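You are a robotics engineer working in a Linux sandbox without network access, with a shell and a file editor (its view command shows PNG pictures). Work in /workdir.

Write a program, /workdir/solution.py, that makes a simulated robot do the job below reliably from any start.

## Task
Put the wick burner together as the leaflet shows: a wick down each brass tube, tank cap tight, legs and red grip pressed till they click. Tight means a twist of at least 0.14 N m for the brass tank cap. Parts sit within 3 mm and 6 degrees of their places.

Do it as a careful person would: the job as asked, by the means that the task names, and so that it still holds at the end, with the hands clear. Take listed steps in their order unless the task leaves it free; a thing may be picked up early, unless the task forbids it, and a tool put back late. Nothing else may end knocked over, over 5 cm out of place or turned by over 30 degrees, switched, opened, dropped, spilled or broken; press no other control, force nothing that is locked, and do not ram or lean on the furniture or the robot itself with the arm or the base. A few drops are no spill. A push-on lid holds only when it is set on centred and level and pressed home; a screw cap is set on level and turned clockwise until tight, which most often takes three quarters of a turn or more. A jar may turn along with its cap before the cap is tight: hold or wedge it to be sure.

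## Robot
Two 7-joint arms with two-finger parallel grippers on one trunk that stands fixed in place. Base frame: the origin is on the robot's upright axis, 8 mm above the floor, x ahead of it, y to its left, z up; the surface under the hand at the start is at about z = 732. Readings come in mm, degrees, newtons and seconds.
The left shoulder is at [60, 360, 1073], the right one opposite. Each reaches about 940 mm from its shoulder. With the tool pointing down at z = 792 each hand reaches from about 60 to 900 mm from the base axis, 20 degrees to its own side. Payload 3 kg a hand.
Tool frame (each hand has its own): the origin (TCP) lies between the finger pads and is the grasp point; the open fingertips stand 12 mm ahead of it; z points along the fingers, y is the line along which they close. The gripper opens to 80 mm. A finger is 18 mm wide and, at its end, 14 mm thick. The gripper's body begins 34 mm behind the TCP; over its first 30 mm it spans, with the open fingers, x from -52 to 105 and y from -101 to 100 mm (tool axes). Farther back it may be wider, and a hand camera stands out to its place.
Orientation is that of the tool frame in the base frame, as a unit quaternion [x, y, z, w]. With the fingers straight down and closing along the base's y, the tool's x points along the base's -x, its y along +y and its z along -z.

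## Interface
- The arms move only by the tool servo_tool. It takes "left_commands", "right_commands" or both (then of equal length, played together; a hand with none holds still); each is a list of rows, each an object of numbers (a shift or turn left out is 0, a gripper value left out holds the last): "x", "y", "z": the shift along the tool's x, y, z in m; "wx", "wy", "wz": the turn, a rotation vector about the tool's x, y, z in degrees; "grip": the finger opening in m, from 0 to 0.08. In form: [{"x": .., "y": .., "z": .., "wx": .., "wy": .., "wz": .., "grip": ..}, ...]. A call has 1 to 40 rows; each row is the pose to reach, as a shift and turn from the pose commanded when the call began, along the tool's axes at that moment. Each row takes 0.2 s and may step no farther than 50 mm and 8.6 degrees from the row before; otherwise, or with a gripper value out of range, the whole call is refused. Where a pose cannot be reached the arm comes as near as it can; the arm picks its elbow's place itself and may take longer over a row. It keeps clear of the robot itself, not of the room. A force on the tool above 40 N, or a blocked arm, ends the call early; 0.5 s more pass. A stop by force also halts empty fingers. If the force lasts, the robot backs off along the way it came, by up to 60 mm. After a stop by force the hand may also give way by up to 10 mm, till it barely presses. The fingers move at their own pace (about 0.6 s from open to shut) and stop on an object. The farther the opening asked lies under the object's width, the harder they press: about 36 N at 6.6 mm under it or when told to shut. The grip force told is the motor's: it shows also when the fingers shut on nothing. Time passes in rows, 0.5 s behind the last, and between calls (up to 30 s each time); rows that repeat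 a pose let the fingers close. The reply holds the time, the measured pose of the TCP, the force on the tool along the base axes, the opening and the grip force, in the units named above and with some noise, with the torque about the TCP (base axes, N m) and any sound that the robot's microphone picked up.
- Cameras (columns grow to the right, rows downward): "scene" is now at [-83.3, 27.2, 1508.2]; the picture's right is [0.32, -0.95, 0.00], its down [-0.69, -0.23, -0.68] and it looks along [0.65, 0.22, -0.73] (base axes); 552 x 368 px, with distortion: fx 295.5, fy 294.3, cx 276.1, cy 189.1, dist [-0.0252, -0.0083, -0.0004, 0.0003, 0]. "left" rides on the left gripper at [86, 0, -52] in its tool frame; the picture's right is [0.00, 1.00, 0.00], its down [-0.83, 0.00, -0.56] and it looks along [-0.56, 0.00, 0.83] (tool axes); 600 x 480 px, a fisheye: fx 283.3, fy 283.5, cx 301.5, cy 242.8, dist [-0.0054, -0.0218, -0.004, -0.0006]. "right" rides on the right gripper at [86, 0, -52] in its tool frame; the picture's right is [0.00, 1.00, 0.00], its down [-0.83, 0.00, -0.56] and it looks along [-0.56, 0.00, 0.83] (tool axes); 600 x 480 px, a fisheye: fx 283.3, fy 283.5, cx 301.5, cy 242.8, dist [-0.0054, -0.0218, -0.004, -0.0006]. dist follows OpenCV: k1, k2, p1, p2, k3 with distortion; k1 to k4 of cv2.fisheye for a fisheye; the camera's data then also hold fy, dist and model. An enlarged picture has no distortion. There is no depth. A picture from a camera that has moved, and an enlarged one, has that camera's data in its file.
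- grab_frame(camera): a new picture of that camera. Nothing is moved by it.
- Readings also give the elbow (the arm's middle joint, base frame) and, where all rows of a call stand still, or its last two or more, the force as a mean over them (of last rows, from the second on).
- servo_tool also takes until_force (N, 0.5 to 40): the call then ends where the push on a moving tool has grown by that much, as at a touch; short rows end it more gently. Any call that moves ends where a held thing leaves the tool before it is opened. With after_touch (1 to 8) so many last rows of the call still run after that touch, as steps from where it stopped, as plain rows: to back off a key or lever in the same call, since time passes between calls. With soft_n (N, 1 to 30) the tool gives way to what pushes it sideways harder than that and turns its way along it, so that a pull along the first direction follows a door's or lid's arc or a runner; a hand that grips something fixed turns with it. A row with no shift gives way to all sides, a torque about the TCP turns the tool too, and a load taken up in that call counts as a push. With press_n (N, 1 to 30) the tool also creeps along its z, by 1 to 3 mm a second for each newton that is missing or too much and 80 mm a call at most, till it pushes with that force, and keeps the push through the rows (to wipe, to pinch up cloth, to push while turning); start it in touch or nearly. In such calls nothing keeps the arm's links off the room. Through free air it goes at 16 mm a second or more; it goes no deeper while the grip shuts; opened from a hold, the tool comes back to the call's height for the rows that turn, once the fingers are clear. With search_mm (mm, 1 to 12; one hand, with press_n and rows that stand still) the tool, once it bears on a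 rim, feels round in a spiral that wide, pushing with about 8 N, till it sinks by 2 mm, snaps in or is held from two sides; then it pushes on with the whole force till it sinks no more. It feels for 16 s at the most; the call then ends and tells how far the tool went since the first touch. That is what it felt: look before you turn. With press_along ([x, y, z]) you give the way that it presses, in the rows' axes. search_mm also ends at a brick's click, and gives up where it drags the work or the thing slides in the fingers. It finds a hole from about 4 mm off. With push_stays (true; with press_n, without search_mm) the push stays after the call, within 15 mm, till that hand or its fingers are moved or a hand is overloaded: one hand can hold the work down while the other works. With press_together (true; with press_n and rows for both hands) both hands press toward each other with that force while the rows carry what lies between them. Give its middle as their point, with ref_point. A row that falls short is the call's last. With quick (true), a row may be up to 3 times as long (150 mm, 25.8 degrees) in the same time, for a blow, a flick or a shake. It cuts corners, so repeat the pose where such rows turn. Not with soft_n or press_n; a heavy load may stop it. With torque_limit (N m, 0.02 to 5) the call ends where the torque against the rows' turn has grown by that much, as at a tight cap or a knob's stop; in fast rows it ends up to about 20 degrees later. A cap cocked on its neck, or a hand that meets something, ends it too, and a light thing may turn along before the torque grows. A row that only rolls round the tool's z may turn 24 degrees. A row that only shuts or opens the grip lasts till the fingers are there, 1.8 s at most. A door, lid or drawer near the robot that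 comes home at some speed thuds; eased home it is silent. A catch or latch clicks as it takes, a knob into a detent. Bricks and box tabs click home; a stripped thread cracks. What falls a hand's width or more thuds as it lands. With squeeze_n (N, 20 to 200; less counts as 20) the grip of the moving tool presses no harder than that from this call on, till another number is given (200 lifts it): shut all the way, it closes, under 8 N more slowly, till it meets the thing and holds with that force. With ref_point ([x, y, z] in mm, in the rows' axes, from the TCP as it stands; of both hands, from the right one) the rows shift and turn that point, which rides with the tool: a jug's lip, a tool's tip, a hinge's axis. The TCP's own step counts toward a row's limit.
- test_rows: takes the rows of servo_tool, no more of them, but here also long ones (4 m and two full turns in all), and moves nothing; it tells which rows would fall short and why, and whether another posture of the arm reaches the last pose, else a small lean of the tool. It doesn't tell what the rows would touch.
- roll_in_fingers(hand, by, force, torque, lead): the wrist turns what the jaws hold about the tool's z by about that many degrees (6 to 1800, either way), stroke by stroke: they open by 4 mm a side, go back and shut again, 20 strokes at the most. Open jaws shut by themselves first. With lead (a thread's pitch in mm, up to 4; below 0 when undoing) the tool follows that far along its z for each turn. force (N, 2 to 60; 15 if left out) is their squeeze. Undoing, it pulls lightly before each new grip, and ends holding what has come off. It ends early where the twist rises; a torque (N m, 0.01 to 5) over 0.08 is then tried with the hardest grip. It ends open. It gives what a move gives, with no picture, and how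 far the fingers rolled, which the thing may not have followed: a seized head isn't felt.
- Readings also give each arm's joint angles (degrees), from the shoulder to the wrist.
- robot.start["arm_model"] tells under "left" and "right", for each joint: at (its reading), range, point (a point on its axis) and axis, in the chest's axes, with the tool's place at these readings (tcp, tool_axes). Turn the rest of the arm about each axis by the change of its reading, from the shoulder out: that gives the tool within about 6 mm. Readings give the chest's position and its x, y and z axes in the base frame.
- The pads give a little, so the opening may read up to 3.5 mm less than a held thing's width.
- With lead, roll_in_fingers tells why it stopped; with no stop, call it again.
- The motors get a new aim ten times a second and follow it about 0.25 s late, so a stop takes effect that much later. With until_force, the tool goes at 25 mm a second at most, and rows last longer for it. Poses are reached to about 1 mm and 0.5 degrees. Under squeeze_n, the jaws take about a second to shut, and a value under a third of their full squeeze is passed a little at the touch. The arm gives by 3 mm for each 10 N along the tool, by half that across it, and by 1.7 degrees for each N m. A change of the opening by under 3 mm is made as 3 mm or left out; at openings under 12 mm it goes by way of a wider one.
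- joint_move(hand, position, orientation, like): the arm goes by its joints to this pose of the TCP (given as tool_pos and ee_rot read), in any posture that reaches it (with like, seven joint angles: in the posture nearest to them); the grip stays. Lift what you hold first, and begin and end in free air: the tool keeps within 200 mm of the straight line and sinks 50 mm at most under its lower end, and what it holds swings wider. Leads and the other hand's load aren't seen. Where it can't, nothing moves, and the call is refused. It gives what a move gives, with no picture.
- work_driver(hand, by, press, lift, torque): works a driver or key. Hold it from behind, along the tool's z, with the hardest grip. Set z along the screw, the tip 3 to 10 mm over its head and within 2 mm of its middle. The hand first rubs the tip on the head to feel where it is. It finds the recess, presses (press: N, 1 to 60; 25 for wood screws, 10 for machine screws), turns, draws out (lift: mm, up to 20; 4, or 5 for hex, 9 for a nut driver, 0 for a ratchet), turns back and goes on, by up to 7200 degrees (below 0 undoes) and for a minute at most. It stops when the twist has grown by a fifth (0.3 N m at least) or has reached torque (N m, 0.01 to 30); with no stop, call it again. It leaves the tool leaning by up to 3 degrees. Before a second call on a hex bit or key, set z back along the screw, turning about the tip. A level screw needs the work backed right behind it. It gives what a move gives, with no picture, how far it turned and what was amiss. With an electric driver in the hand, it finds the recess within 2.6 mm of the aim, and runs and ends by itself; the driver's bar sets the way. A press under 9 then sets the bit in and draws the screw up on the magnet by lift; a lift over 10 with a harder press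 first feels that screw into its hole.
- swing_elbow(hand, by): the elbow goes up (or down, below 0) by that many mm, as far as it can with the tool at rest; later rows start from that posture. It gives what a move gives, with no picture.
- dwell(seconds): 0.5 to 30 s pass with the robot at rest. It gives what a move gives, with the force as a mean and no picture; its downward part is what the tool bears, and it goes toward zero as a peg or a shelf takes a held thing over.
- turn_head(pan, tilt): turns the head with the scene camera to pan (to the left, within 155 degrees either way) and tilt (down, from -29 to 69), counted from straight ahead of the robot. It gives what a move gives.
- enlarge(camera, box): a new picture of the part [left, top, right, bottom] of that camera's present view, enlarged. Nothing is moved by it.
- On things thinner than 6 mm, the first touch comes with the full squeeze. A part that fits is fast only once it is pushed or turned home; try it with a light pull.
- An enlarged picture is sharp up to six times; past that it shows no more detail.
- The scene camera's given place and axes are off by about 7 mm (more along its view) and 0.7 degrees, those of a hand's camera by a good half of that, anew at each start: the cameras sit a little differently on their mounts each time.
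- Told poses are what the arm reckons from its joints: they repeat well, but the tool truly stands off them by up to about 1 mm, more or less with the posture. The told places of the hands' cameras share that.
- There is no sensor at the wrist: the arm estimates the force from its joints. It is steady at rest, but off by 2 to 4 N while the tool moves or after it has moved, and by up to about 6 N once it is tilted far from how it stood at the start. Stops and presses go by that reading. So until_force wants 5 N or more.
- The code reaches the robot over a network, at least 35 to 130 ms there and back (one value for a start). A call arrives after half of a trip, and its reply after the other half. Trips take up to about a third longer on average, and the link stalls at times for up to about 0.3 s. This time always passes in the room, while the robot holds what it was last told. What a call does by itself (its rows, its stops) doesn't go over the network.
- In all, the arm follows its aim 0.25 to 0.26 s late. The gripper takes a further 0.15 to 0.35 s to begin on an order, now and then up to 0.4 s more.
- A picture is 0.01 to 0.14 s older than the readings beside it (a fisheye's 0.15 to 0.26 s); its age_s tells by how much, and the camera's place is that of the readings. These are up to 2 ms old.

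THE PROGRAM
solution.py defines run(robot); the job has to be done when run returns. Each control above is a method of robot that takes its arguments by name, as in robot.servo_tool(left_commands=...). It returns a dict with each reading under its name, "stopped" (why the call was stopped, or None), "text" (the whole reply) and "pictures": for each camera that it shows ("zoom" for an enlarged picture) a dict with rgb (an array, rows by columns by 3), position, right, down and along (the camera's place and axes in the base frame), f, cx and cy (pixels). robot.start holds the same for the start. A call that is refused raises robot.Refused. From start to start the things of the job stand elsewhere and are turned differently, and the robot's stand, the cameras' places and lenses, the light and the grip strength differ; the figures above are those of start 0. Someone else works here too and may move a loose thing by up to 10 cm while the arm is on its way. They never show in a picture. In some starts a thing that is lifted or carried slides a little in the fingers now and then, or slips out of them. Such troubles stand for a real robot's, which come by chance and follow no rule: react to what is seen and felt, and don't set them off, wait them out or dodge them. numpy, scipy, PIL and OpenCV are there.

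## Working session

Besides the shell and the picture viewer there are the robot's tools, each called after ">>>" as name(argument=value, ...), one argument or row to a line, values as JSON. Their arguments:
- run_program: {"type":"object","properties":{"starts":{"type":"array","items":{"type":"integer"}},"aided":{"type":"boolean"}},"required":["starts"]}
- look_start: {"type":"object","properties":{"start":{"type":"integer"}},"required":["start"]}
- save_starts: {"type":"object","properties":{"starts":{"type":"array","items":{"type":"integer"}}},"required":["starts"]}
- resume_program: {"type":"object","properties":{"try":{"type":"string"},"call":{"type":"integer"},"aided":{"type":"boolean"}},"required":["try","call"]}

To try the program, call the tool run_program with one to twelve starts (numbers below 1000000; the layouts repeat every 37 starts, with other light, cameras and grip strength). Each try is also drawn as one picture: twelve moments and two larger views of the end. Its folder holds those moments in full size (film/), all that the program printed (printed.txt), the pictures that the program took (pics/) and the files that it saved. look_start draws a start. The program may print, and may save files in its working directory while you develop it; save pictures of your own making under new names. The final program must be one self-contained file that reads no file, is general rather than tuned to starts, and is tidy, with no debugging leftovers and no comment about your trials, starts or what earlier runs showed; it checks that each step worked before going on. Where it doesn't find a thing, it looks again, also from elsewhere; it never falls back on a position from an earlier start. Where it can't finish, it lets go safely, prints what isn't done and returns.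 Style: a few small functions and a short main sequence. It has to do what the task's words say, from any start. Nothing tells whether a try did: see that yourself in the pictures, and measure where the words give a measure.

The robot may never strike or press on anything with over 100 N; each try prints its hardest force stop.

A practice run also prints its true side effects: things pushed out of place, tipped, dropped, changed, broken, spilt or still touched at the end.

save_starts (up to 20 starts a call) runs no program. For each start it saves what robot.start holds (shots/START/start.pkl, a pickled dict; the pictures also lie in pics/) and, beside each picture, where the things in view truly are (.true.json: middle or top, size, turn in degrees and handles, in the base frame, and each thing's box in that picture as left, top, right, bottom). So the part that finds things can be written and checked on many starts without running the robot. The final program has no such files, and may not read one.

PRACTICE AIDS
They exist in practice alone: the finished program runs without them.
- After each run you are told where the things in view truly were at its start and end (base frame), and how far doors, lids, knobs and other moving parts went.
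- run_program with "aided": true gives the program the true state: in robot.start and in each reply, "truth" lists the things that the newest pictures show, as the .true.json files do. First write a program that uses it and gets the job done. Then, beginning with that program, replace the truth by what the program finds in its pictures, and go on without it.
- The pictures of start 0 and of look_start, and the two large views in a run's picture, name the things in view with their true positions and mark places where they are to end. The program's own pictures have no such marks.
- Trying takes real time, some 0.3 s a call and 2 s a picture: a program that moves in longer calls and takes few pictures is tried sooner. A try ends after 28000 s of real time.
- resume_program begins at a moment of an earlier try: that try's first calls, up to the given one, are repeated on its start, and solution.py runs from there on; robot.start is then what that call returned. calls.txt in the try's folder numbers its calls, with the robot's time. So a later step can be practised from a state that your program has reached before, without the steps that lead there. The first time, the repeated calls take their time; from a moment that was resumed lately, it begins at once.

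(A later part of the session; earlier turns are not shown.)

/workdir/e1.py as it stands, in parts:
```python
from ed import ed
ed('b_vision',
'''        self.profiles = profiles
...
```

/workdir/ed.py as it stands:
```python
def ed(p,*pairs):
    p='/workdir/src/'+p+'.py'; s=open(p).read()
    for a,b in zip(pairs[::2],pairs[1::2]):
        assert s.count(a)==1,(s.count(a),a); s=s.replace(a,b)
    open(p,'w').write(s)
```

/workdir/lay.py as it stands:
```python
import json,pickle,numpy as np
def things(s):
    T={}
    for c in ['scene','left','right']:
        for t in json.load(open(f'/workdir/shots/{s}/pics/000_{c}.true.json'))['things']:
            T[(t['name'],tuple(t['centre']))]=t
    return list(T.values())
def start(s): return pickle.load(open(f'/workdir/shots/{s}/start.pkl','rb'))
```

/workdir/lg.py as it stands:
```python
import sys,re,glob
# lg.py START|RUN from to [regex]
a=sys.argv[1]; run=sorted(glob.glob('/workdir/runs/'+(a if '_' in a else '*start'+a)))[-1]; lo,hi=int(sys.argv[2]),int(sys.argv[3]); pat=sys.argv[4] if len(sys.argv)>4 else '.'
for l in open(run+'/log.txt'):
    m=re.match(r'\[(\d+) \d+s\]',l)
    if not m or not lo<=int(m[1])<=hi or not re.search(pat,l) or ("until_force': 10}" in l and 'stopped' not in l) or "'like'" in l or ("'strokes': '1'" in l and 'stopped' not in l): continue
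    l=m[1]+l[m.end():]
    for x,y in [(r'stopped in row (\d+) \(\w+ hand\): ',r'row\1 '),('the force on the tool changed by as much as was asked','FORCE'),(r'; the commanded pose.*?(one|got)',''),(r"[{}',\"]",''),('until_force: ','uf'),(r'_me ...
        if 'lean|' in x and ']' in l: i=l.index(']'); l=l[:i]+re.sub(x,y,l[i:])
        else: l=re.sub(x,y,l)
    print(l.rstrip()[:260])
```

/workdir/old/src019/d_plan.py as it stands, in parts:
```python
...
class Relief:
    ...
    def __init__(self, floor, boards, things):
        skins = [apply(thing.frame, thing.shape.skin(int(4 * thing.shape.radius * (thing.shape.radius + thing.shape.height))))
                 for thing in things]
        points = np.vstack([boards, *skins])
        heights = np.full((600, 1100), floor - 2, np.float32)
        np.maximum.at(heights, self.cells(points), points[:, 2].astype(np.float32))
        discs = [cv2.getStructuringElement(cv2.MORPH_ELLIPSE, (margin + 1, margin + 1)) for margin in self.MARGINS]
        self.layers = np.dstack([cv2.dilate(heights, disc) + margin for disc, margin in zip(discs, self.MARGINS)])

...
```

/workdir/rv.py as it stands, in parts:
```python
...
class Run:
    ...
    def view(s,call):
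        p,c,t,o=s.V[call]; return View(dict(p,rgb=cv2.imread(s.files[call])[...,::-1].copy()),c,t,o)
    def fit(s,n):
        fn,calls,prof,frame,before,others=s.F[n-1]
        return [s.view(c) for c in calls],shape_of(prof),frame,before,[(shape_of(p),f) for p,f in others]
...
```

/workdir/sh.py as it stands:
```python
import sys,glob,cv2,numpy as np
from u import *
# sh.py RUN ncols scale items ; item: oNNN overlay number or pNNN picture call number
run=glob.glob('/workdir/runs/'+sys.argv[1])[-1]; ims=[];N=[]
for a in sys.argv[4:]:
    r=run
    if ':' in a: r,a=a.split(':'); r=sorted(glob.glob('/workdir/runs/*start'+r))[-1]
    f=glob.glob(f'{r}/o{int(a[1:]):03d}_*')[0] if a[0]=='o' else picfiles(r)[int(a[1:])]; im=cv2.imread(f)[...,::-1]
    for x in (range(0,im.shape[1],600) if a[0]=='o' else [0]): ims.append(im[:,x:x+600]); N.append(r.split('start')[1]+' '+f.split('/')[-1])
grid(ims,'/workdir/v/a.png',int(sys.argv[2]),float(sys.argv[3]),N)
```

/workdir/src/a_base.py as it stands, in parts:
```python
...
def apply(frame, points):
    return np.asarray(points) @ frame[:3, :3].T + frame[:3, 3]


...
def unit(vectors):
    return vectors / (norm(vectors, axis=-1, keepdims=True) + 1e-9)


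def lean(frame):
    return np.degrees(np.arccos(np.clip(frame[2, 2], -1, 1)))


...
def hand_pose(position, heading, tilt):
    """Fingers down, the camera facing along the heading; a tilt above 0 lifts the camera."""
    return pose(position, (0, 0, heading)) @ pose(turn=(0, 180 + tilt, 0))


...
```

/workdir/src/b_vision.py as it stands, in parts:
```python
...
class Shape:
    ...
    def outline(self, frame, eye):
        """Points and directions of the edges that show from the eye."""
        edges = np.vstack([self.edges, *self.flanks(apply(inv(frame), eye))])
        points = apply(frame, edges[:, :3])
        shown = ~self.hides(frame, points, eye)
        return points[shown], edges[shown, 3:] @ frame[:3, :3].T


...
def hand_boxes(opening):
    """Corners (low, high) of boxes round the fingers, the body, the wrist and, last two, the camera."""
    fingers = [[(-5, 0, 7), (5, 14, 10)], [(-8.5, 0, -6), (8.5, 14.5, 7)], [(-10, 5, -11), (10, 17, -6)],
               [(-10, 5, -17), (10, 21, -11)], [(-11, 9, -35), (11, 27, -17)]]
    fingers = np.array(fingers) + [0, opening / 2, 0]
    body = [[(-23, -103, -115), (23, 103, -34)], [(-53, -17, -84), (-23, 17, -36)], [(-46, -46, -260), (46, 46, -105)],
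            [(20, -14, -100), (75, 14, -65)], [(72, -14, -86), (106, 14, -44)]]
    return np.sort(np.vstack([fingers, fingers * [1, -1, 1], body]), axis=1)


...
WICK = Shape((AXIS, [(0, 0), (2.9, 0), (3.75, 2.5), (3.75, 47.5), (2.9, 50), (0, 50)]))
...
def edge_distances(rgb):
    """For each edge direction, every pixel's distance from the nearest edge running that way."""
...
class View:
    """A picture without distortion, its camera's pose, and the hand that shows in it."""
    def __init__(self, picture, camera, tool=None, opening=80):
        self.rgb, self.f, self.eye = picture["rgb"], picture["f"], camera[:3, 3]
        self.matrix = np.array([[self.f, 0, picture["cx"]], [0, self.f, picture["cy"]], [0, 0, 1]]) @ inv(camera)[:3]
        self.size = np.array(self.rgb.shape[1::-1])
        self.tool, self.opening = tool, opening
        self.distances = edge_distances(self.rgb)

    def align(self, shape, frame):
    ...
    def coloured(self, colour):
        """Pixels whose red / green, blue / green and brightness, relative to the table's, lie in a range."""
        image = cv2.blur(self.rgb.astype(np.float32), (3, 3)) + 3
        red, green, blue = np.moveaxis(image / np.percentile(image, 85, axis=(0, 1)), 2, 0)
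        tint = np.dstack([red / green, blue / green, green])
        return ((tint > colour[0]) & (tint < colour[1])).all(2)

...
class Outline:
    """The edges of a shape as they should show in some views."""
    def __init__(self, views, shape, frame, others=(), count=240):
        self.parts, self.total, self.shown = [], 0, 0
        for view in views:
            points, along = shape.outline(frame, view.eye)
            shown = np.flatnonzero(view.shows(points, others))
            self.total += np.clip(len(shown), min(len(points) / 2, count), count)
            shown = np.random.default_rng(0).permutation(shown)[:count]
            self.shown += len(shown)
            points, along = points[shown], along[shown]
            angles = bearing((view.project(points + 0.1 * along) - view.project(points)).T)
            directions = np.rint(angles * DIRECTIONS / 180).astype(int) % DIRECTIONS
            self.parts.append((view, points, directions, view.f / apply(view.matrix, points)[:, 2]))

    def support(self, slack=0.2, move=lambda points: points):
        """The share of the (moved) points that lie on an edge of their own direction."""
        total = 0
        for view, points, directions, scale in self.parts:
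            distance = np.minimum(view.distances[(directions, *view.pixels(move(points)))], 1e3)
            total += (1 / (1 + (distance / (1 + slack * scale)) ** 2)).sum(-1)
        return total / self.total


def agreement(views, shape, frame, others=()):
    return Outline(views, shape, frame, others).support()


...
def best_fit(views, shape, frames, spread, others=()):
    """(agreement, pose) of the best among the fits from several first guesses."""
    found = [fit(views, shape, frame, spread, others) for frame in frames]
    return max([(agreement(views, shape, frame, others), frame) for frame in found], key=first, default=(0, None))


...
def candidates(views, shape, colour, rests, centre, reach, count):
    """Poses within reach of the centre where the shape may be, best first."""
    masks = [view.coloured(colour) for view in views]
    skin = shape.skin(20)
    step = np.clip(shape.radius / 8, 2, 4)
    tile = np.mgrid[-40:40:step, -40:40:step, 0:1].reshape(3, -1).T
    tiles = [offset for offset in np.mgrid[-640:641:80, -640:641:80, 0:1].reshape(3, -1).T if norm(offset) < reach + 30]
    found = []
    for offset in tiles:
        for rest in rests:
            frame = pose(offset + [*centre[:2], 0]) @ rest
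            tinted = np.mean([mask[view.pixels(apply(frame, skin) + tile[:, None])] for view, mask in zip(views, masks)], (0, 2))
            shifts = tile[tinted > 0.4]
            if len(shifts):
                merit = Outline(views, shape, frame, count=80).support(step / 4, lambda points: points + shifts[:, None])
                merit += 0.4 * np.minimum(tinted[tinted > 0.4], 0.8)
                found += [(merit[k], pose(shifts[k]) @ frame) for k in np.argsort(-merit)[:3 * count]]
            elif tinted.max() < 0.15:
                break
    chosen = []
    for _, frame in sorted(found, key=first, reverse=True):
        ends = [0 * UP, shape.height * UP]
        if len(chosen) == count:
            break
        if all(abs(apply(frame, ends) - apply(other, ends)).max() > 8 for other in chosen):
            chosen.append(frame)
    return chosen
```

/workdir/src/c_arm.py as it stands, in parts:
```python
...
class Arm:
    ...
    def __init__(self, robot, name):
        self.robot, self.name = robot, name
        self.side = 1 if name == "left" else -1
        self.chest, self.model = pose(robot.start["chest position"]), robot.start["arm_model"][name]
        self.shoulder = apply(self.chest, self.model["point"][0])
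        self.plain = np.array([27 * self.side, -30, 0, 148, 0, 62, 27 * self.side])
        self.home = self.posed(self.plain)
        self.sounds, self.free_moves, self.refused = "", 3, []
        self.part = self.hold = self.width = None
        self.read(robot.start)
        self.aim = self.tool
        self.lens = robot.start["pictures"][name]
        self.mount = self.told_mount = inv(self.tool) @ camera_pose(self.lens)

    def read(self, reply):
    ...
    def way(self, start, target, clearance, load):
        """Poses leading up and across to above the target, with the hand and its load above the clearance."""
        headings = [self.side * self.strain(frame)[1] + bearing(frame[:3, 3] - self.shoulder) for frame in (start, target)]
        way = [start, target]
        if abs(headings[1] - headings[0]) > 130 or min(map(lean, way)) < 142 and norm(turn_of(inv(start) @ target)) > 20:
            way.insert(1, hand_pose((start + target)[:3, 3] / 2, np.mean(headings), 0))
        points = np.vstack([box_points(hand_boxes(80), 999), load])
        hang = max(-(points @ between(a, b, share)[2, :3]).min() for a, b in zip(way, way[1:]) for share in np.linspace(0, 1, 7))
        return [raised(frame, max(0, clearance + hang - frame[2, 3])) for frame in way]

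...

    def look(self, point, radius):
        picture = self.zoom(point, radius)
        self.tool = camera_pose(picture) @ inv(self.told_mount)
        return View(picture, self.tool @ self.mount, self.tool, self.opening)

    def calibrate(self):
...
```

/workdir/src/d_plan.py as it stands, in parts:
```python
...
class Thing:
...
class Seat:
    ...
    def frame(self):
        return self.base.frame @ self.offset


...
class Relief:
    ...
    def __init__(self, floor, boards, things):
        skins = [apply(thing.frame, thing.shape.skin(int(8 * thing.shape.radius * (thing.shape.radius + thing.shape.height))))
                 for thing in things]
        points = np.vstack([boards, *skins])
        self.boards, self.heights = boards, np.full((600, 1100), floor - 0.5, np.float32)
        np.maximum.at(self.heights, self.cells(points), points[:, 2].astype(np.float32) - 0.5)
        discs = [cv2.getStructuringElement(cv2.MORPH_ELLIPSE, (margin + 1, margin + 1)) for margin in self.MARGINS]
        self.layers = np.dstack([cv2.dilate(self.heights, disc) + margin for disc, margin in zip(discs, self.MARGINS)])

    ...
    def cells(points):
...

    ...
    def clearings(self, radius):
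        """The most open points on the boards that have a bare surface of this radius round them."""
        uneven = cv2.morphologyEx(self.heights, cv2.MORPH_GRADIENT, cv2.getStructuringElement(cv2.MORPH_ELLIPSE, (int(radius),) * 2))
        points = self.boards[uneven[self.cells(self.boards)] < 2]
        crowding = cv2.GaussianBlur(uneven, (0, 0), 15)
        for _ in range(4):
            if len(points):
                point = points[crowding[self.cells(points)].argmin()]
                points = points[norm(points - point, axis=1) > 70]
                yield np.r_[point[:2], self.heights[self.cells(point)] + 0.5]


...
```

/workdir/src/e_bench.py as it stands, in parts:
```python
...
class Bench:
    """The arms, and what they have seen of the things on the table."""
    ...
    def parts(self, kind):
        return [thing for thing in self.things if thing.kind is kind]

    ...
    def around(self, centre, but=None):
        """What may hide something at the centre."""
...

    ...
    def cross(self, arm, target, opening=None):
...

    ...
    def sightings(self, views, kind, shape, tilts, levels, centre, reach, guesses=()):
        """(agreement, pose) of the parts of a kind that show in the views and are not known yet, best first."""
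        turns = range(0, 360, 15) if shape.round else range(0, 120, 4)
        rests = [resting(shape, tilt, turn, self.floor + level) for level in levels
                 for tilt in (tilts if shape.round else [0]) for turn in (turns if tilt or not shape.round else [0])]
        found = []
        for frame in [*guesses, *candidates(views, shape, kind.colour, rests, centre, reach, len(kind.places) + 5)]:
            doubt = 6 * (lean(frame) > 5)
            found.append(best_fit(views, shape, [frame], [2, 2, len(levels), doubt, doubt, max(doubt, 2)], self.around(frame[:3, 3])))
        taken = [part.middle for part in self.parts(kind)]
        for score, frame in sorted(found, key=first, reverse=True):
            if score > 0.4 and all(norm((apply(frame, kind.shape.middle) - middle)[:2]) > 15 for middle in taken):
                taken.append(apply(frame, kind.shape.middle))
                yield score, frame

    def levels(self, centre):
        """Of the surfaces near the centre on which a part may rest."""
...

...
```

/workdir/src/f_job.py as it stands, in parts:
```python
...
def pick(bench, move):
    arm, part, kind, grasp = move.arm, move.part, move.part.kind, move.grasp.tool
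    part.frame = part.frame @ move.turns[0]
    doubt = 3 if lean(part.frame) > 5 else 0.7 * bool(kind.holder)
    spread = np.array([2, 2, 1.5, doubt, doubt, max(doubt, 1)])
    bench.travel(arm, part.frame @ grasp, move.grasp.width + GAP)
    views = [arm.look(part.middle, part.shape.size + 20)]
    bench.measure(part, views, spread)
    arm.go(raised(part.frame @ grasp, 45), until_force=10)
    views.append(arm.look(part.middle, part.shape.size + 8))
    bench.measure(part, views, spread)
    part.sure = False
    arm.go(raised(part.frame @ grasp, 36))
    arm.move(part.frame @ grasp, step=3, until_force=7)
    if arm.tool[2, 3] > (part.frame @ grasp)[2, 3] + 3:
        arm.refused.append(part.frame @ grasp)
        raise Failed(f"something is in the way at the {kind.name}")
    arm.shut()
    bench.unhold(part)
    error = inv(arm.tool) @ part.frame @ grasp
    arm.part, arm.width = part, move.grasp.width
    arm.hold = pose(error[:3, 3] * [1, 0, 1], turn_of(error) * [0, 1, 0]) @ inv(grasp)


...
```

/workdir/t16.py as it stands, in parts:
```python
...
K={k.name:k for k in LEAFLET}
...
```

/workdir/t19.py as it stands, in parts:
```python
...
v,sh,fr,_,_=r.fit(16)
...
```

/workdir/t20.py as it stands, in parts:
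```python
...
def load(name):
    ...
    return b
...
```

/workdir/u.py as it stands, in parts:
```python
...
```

```bash
cd /workdir && python3 lg.py 021_start43 50 200 'SETB|plan|seek|insp|DONE|stopped' | cut -c1-170; echo; python3 lg.py 021_start61 56 445 'SETB|plan|seek|insp|DONE|stopped|squeeze_n.: 200' | cut -c1-170
```

```text
50 SETBACK DEV DROP
61 o008_inspect r3 [0.80 0.38] [638.9 -124.8 739.4] lean 18.0
61 plan wick cost 16 hop 5+1 right w7 weak0 tilts [-8 10]
67 SETBACK the wick is not where it should be
77 o012_inspect r3 [0.73 0.41] [638.4 -120.7 739.8] lean 27.8
77 plan wick cost 19 hop 5+4 right w7 weak0 tilts [2 30]
82 SETBACK the wick is not where it should be
92 o015_inspect r3 [0.72 0.66] [631.7 -119.6 749.8] lean 88.4
92 plan wick cost 51 hop 12+29 right w7 weak10 tilts [-7 85]
121 DONE wick 7
121 plan wick cost 15 hop 4+1 right w7 weak0 tilts [0 0]
139 SETBACK DEV DROP
150 o027_inspect r3 [0.03 0.15] [619.9 -198.9 882.1] lean 0.4
155 seek wick 0.69 [618. -183. 756.] 96 1
159 o028_inspect r3 [0.56 0.79] [618.0 -183.3 752.2] lean 102.9
159 seek wick 0.55 [563. -181. 748.] 75 0
159 plan wick cost 45 hop 26+9 right w7 weak0 tilts [36 -40]
168 r t379 uf7 [616.6 -191.1 757.7] F [-0.4 -1.2 -0.2] op 16.0 0.0 stopped: row13 FORCE
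168 SETBACK something is in the way at the wick
178 o032_inspect r3 [0.53 0.76] [617.8 -182.8 753.2] lean 102.3
178 plan wick cost 42 hop 20+13 right w7 weak0 tilts [28 -50]
187 r t420 uf7 [615.0 -193.2 761.9] F [0.6 -2.0 -0.3] op 16.0 0.1 stopped: row12 FORCE
187 SETBACK something is in the way at the wick
197 o036_inspect r3 [0.49 0.77] [617.8 -182.9 753.5] lean 103.2
197 plan wick cost 47 hop 22+15 left w7 weak0 tilts [27 -50]

56 SETBACK DEV DROP
67 o008_inspect r3 [0.00 0.68] [613.8 -63.8 740.1] lean 29.9
72 seek wick 0.76 [605. -52. 752.] 57 1
77 o009_inspect r3 [0.57 0.72] [606. -50.7 747.4] lean 58.5
77 seek wick 0.64 [617. -76. 738.] 23 0
77 plan wick cost 23 hop 10+2 right w7 weak0 tilts [38 -20]
89 r t211 squeeze_n: 200 [619.8 -88.1 768.3] F [-0.8 1.2 0.4] op 0.0 0.1 [-7.5 50.3 26.3 101.4 35.7 48.1 54.4]
90 SETBACK the wick is not in the fingers as it should be
101 o013_inspect r3 [0.88 0.52] [623.3 -97.0 749.9] lean 90.8
101 plan wick cost 43 hop 6+27 left w7 weak0 tilts [-11 80]
105 plan wick cost 44 hop 6+28 left w7 weak0 tilts [-11 80]
107 plan wick cost 44 hop 23+11 left w7 weak0 tilts [41 -50]
116 l t262 uf7 [607.5 -58.8 760.2] F [2.8 1.8 3.2] op 16.6 0.1 stopped: row13 FORCE
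116 SETBACK something is in the way at the wick
128 o017_inspect r3 [0.86 0.84] [604.8 -50.4 749.6] lean 89.7
128 plan wick cost 42 hop 13+19 left w7 weak0 tilts [-20 70]
132 plan wick cost 44 hop 13+21 left w7 weak0 tilts [-20 70]
134 plan wick cost 45 hop 6+29 left w7 weak0 tilts [-10 80]
136 plan wick cost 45 hop 22+13 right w7 weak0 tilts [40 -50]
145 r t317 uf7 [608.2 -57.8 759.7] F [1.9 -2.4 3.0] op 16.6 0.0 stopped: row14 FORCE
145 SETBACK something is in the way at the wick
156 o021_inspect r3 [0.82 0.77] [604.9 -50.5 748.7] lean 89.4
156 plan wick cost 46 hop 14+22 right w7 weak10 tilts [31 -60]
166 r t373 squeeze_n: 200 [606.0 -54.2 759.4] F [1.1 0.1 6.5] op 5.8 43.8 [18.2 48.0 19.9 97.9 -55.1 58.1 -39.8]
188 DONE wick 7
188 plan wick cost 16 hop 5+1 right w7 weak0 tilts [0 0]
199 r t429 squeeze_n: 200 [636.2 115.6 789.3] F [0.1 0.2 2.9] op 6.5 25.0 [17.0 62.7 33.0 71.8 -36.0 55.0 16.0]
205 r t442 squeeze_n: 200 [635.9 -210.3 924.0] F [-0.1 0.6 1.0] op 0.0 18.3 [-27.5 25.1 44.2 116.4 -23.3 47.0 -10.0]
206 SETBACK DEV DROP
217 o033_inspect r3 [0.42 0.86] [607.5 -243.7 788.6] lean 87.9
217 plan wick cost 32 hop 12+9 right w7 weak0 tilts [48 -40]
226 r t488 uf7 [626.2 -205.7 797.1] F [1.9 -0.6 4.8] op 16.6 0.0 stopped: row12 FORCE
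226 SETBACK something is in the way at the wick
236 o037_inspect r3 [0.54 0.75] [628.4 -198.2 789.8] lean 90.4
236 plan wick cost 33 hop 16+7 left w7 weak0 tilts [50 -40]
240 plan wick cost 33 hop 16+7 left w7 weak0 tilts [50 -40]
242 plan wick cost 33 hop 16+7 left w7 weak0 tilts [50 -40]
244 plan wick cost 34 hop 16+7 left w7 weak0 tilts [50 -40]
246 plan wick cost 34 hop 16+7 left w7 weak0 tilts [50 -40]
248 plan wick cost 34 hop 16+8 left w7 weak0 tilts [50 -40]
250 plan wick cost 34 hop 16+8 left w7 weak0 tilts [50 -40]
252 plan wick cost 34 hop 16+8 left w7 weak0 tilts [50 -40]
254 plan wick cost 34 hop 16+8 left w7 weak0 tilts [50 -40]
256 plan wick cost 34 hop 16+8 left w7 weak0 tilts [50 -40]
258 plan wick cost 35 hop 16+8 left w7 weak0 tilts [50 -40]
260 plan wick cost 35 hop 16+8 left w7 weak0 tilts [50 -40]
262 plan wick cost 35 hop 16+8 left w7 weak0 tilts [50 -40]
264 plan wick cost 35 hop 16+9 left w7 weak0 tilts [50 -40]
266 plan wick cost 35 hop 16+9 left w7 weak0 tilts [50 -40]
268 plan wick cost 35 hop 16+9 left w7 weak0 tilts [50 -40]
270 plan wick cost 35 hop 16+9 left w7 weak0 tilts [50 -40]
272 plan wick cost 35 hop 16+9 left w7 weak0 tilts [50 -40]
274 plan wick cost 35 hop 16+9 left w7 weak0 tilts [50 -40]
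276 plan wick cost 35 hop 16+9 left w7 weak0 tilts [50 -40]
278 plan wick cost 36 hop 16+10 left w7 weak0 tilts [50 -40]
280 plan wick cost 36 hop 16+10 left w7 weak0 tilts [50 -40]
282 plan wick cost 36 hop 16+10 left w7 weak0 tilts [50 -40]
284 plan wick cost 36 hop 16+10 left w7 weak0 tilts [50 -40]
286 plan wick cost 36 hop 16+10 left w7 weak0 tilts [50 -40]
288 plan wick cost 37 hop 16+11 left w7 weak0 tilts [50 -40]
290 plan wick cost 37 hop 16+11 left w7 weak0 tilts [50 -40]
292 plan wick cost 37 hop 16+11 left w7 weak0 tilts [50 -40]
294 plan wick cost 38 hop 16+12 left w7 weak0 tilts [50 -40]
296 plan wick cost 39 hop 16+12 left w7 weak0 tilts [50 -40]
298 plan wick cost 37 hop 21+6 right w7 weak4 tilts [65 -25]
307 r t550 uf7 [626.4 -205.4 795.4] F [2.7 -2.2 3.6] op 16.6 0.2 stopped: row14 FORCE
307 SETBACK something is in the way at the wick
317 o041_inspect r3 [0.56 0.79] [606.6 -243.5 788.6] lean 91.5
317 plan wick cost 48 hop 21+17 left w7 weak0 tilts [41 -50]
321 plan wick cost 40 hop 23+7 left w7 weak4 tilts [61 -30]
323 plan wick cost 40 hop 23+7 left w7 weak4 tilts [61 -30]
325 plan wick cost 41 hop 23+8 left w7 weak4 tilts [61 -30]
327 plan wick cost 42 hop 16+16 right w7 weak0 tilts [36 -55]
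335 r t608 uf7 [624.5 -206.7 797.6] F [1.4 0.3 1.7] op 15.5 0.3 stopped: row14 FORCE
335 SETBACK something is in the way at the wick
344 o045_inspect r3 [0.55 0.78] [606.3 -243.9 789.2] lean 92.2
344 plan wick cost 46 hop 26+10 left w7 weak0 tilts [52 -40]
348 plan wick cost 47 hop 26+11 left w7 weak0 tilts [52 -40]
350 plan wick cost 48 hop 26+12 left w7 weak0 tilts [-42 50]
352 plan wick cost 48 hop 26+12 left w7 weak0 tilts [-42 50]
354 plan wick cost 48 hop 26+12 left w7 weak0 tilts [-42 50]
356 plan wick cost 48 hop 26+12 left w7 weak0 tilts [-42 50]
358 plan wick cost 48 hop 26+12 left w7 weak0 tilts [-42 50]
360 plan wick cost 48 hop 26+12 left w7 weak0 tilts [-42 50]
362 plan wick cost 48 hop 26+12 left w7 weak0 tilts [-42 50]
364 plan wick cost 48 hop 26+13 left w7 weak0 tilts [-42 50]
366 plan wick cost 49 hop 26+13 left w7 weak0 tilts [-42 50]
368 plan wick cost 49 hop 26+13 left w7 weak0 tilts [52 -40]
370 plan wick cost 49 hop 26+13 left w7 weak0 tilts [-42 50]
372 plan wick cost 49 hop 26+13 left w7 weak0 tilts [-42 50]
374 plan wick cost 49 hop 26+13 left w7 weak0 tilts [-42 50]
376 plan wick cost 49 hop 26+14 left w7 weak0 tilts [52 -40]
378 plan wick cost 49 hop 26+14 left w7 weak0 tilts [-42 50]
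380 plan wick cost 50 hop 26+14 left w7 weak0 tilts [-42 50]
382 plan wick cost 38 hop 13+15 left w7 weak0 tilts [37 -55]
384 plan wick cost 38 hop 13+15 left w7 weak0 tilts [37 -55]
386 plan wick cost 38 hop 13+16 left w7 weak0 tilts [37 -55]
388 plan wick cost 38 hop 13+16 left w7 weak0 tilts [37 -55]
390 plan wick cost 39 hop 13+17 left w7 weak0 tilts [37 -55]
392 plan wick cost 41 hop 13+19 left w7 weak0 tilts [37 -55]
394 plan wick cost 42 hop 13+19 left w7 weak0 tilts [37 -55]
396 plan wick cost 42 hop 13+19 left w7 weak0 tilts [37 -55]
398 plan wick cost 42 hop 15+17 left w7 weak6 tilts [37 -55]
400 plan wick cost 42 hop 15+17 left w7 weak6 tilts [37 -55]
402 plan wick cost 42 hop 15+17 left w7 weak6 tilts [37 -55]
404 plan wick cost 42 hop 15+17 left w7 weak6 tilts [37 -55]
406 plan wick cost 42 hop 15+17 left w7 weak6 tilts [37 -55]
408 plan wick cost 43 hop 22+12 left w7 weak10 tilts [52 -40]
410 plan wick cost 43 hop 15+18 left w7 weak6 tilts [37 -55]
412 plan wick cost 43 hop 22+12 left w7 weak10 tilts [52 -40]
414 plan wick cost 43 hop 15+18 left w7 weak6 tilts [37 -55]
416 plan wick cost 43 hop 13+21 left w7 weak0 tilts [37 -55]
418 plan wick cost 43 hop 22+12 left w7 weak10 tilts [52 -40]
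420 plan wick cost 43 hop 22+12 left w7 weak10 tilts [52 -40]
422 plan wick cost 44 hop 22+12 left w7 weak10 tilts [52 -40]
424 plan wick cost 44 hop 15+18 left w7 weak6 tilts [37 -55]
426 plan wick cost 44 hop 15+18 left w7 weak6 tilts [37 -55]
428 plan wick cost 44 hop 27+7 left w7 weak4 tilts [67 -25]
430 plan wick cost 44 hop 22+12 left w7 weak10 tilts [52 -40]
432 plan wick cost 44 hop 27+7 left w7 weak4 tilts [67 -25]
434 plan wick cost 44 hop 27+7 left w7 weak4 tilts [67 -25]
436 plan wick cost 44 hop 22+12 left w7 weak10 tilts [52 -40]
438 plan wick cost 44 hop 22+13 left w7 weak10 tilts [52 -40]
440 plan wick cost 44 hop 22+13 left w7 weak10 tilts [52 -40]
442 SETBACK there is no way to bring the wick to its place
```

```bash
cd /workdir && grep -h test_rows runs/021_*/log.txt | sed -E 's/^\[[0-9]+ [0-9]+s\] //; s/short by.*//' | cut -c1-200 | sort | uniq -c | sort -rn | head; grep -h -A1 test_rows runs/021_start61/log.txt | head -4 | cut -c1-420; python3 sh.py 021_start43 6 .42 o8 o12 o28 61:o9 61:o33 61:o37
```

```text
    163 test_rows left hand would fall short: row 6, 7 (row 6: the arm is stretched; 
     40 test_rows left hand would fall short: row 6, 7, 8 (row 6: the arm is stretched; 
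     25 test_rows left hand would fall short: row 5, 6 (row 5: the arm is stretched; 
      4 test_rows right hand would fall short: row 2, 3 (row 2: the arm would meet the other arm; 
      4 test_rows left hand would fall short: row 6 (row 6: the arm is stretched; 
      1 test_rows right hand would fall short: row 7 (row 7: joint 5, 7 at its end (1 is at the shoulder); 
      1 test_rows right hand would fall short: row 6, 7 (row 6: joint 5 at its end (1 is at the shoulder); 
      1 test_rows right hand would fall short: row 3, 4 (row 3: the arm would meet the other arm; 
[105 284s] test_rows left hand would fall short: row 6 (row 6: the arm is stretched; short by 78.0 mm and 98.0 degrees; another posture of the arm reaches the last pose)
[105 284s] plan wick cost 44 hop 6+28 left w7 weak0 tilts [-11, 80] 
[107 285s] test_rows left hand would fall short: row 6, 7 (row 6: the arm is stretched; short by 18.0 mm and 36.0 degrees; another posture of the arm reaches the last pose)
[107 285s] plan wick cost 44 hop 23+11 left w7 weak0 tilts [41, -50] 
```

View /workdir/v/a.png

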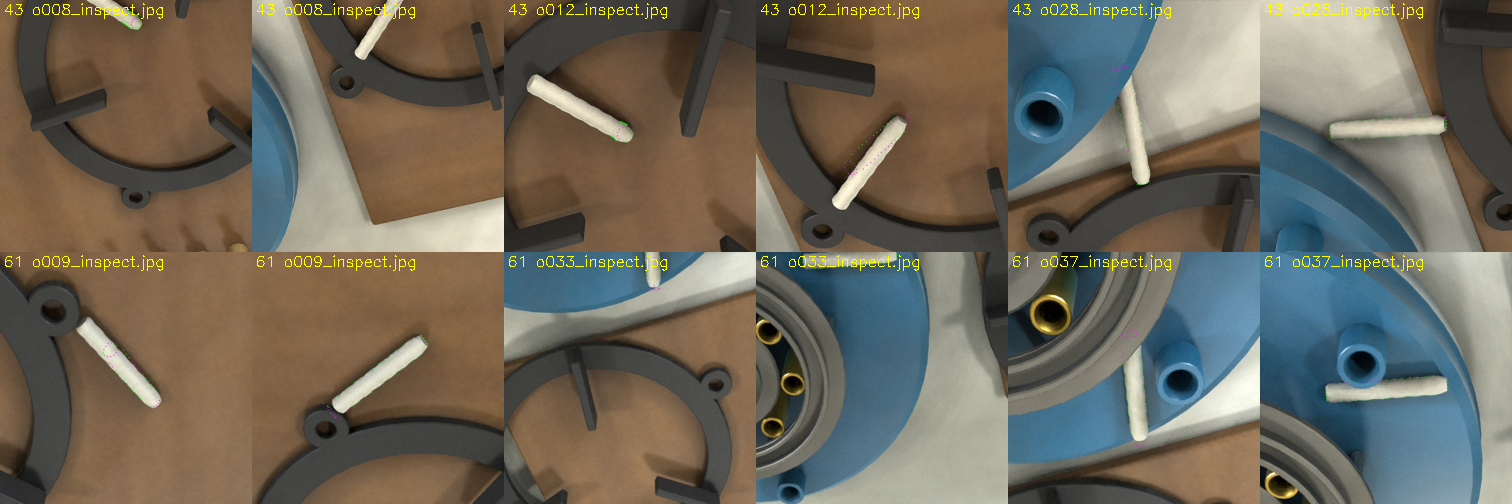

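```bash
cd /workdir && cat > e4.py <<'EOF'
from ed import ed
ed('b_vision',
'[(-5, 0, 7), (5, 14, 10)]','[(-6, 0, 7), (6, 14, 11)]',
'''        self.distances = edge_distances(self.rgb)
''','''        self.distances, self.white = edge_distances(self.rgb), np.percentile(self.rgb, 85, axis=(0, 1)) + 3
''',
'np.moveaxis(image / np.percentile(image, 85, axis=(0, 1)), 2, 0)','np.moveaxis(image / self.white, 2, 0)',
'''        self.parts, self.total, self.shown = [], 0, 0
''','''        self.parts, self.total, self.shown, self.extent = [], 0, 0, 0
''',
'''            self.parts.append((view, points, directions, view.f / apply(view.matrix, points)[:, 2]))
''','''            self.parts.append((view, points, directions, view.f / apply(view.matrix, points)[:, 2]))
            breadth = np.hypot(shape.radius, norm(np.cross(frame[:3, 2], unit(frame[:3, 3] - view.eye))) * shape.height / 2)
            self.extent += breadth / shape.size / len(views)
''',
'''        return total / self.total
''','''        return total / self.total

    def evidence(self, *how):
        """The support beyond that of chance, which counts for less when the shape is seen end on."""
        return (self.support(*how) - 0.25) * np.sqrt(self.extent)
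''',
'count=80).support(step / 4','count=80).evidence(step / 4')
ed('c_arm',
'''        return View(picture, self.tool @ self.mount, self.tool, self.opening)
''','''        view = View(picture, self.tool @ self.mount, self.tool, self.opening)
        self.white = max(self.white, view.white, key=min)
        if min(view.white / self.white) < 0.55:
            view.white = 0.8 * self.white
        return view
''',
'''    def look(self, point, radius):
''','''    def look(self, point, radius):
        """A view of the place; one that shows too little of the table takes its white from earlier ones."""
''',
'self.sounds, self.free_moves, self.refused = "", 3, []','self.sounds, self.free_moves, self.refused, self.white = "", 3, [], np.ones(3)',
'''            way.insert(1, hand_pose((start + target)[:3, 3] / 2, np.mean(headings), 0))
''','''            middle = ((start + target)[:3, 3] / 2 - self.shoulder)[:2]
            way.insert(1, hand_pose([*(self.shoulder[:2] + middle * min(1, 680 / norm(middle))), clearance + 100], np.mean(headings), 0))
''')
ed('d_plan','floor - 0.5, np','floor, np','.astype(np.float32) - 0.5)','.astype(np.float32))','self.heights[self.cells(point)] + 0.5]','self.heights[self.cells(point)]]',
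'disc) + margin for','disc) + margin - 1.5 for')
ed('e_bench',
'''            found.append(best_fit(views, shape, [frame], [2, 2, len(levels), doubt, doubt, max(doubt, 2)], self.around(frame[:3, 3])))
''','''            frame = fit(views, shape, frame, [2, 2, len(levels), doubt, doubt, max(doubt, 2)], self.around(frame[:3, 3]))
            found.append((Outline(views, shape, frame, self.around(frame[:3, 3])), frame))
''',
'''        for score, frame in sorted(found, key=first, reverse=True):
            if score > 0.4 and''','''        for outline, frame in sorted(found, key=lambda sighting: -sighting[0].evidence()):
            if outline.support() > 0.38 and''',
'''                yield score, frame
''','''                yield outline.support(), frame
''')
ed('f_job','(part.frame @ grasp)[2, 3] + 3:','(part.frame @ grasp)[2, 3] + (6 if lean(part.frame) > 45 else 3):')
EOF
python3 e4.py; python3 - <<'EOF'
s=open('/workdir/rv.py').read()
s=s.replace('''return View(dict(p,rgb=cv2.imread(s.files[call])[...,::-1].copy()),c,t,o)''','''v=View(dict(p,rgb=cv2.imread(s.files[call])[...,::-1].copy()),c,t,o)
        if not hasattr(s,'W'):
            J=pickle.load(open(s.dir+'/J.pkl','rb')); s.W={}; best={'left':np.ones(3),'right':np.ones(3)}
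            for k in sorted(s.V)[:150]:
                if s.V[k][2] is None: continue
                h=[j[1] for j in J if j[0]<k][-1]; best[h]=max(best[h],np.percentile(cv2.imread(s.files[k])[::4,::4,::-1],85,axis=(0,1))+3,key=min); s.W[k]=best[h]
        w=s.W.get(call,s.W[max(s.W)]); v.own=v.white
        if min(v.white/w)<.55: v.white=.8*w
        return v''')
open('/workdir/rv.py','w').write(s)
EOF
cat > t22.py <<'EOF'
from t16 import *
def bench_run(r):
    floor,boards,T=pickle.load(open(r.dir+'/B.pkl','rb'))
    b=Bench(Rob); b.floor=floor; b.boards=boards; b.burner.frame=T[0][1]; b.things=[b.burner]+[Thing(K[n].shape,f,K[n]) for n,f in T[1:]]; return b
if __name__=='__main__':
  for name,ns in(('021_start43',(8,12,28)),('021_start61',(9,13,33))):
    r=Run(name); b=bench_run(r)
    for n in ns:
        v,sh,f,*_=r.fit(n); c=apply(f,WICK.middle)
        print(name,n,v[0].own,v[0].white,[('%.2f'%sc,apply(g,WICK.middle),round(lean(g))) for sc,g in list(b.sightings(v,K['wick'],WICK,(0,15,30,90),b.levels(c),c,0,[f]))[:2]])
  r=Run('019_start39'); f=r.fit(16)[2]; print('ghost before',[(c,'%.2f'%agreement([r.view(c)],WICK,f)) for c in r.V if 10<c<30 and r.V[c][2] is not None])
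EOF
python3 t22.py; python3 t19.py
```

```text
021_start43 8 [100.  77.  56.] [174.4 168.8 155.2] [('0.82', array([ 645. , -138.2,  747.1]), 83), ('0.42', array([ 632.5, -127.8,  760.3]), 20)]
021_start43 12 [98. 75. 55.] [174.4 168.8 155.2] [('0.77', array([ 645.9, -140.2,  750.8]), 84), ('0.57', array([ 632. , -132.2,  764.4]), 28)]
021_start43 28 [144. 141. 128.] [144. 141. 128.] [('0.81', array([ 610.7, -206.6,  746.6]), 77), ('0.47', array([ 644.1, -195.4,  739.5]), 87)]
021_start61 9 [108.  86.  65.] [167.2 170.4 161.6] [('0.85', array([614.3, -73.5, 749.7]), 89), ('0.51', array([621.8, -87. , 745.4]), 110)]
021_start61 13 [113.  90.  68.] [167.2 170.4 161.6] [('0.71', array([613.9, -73.8, 749.5]), 91), ('0.44', array([623.2, -87.7, 740.4]), 97)]
021_start61 33 [112.  92. 100.] [167.2 170.4 161.6] [('0.67', array([ 618.1, -221.1,  789.6]), 93), ('0.58', array([ 605.1, -202. ,  843. ]), 34)]
ghost before [(11, '0.36'), (13, '0.36'), (17, '0.43'), (19, '0.32'), (23, '0.00'), (25, '0.00'), (29, '0.00')]
[97, 99, 103, 105, 110, 112, 118, 120]
0.63 [ 734.7 -121.3  795.4] 83
0.57 [ 874.8 -119.5  801.2] 57
0.55 [ 877.1 -136.2  796.1] 77
0.51 [ 863.9 -181.1  819.3] 89
0.51 [ 879.4 -103.3  788.6] 70
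0.47 [ 746.4 -133.7  816.8] 93
0.47 [ 859.9 -128.6  826.3] 80
```

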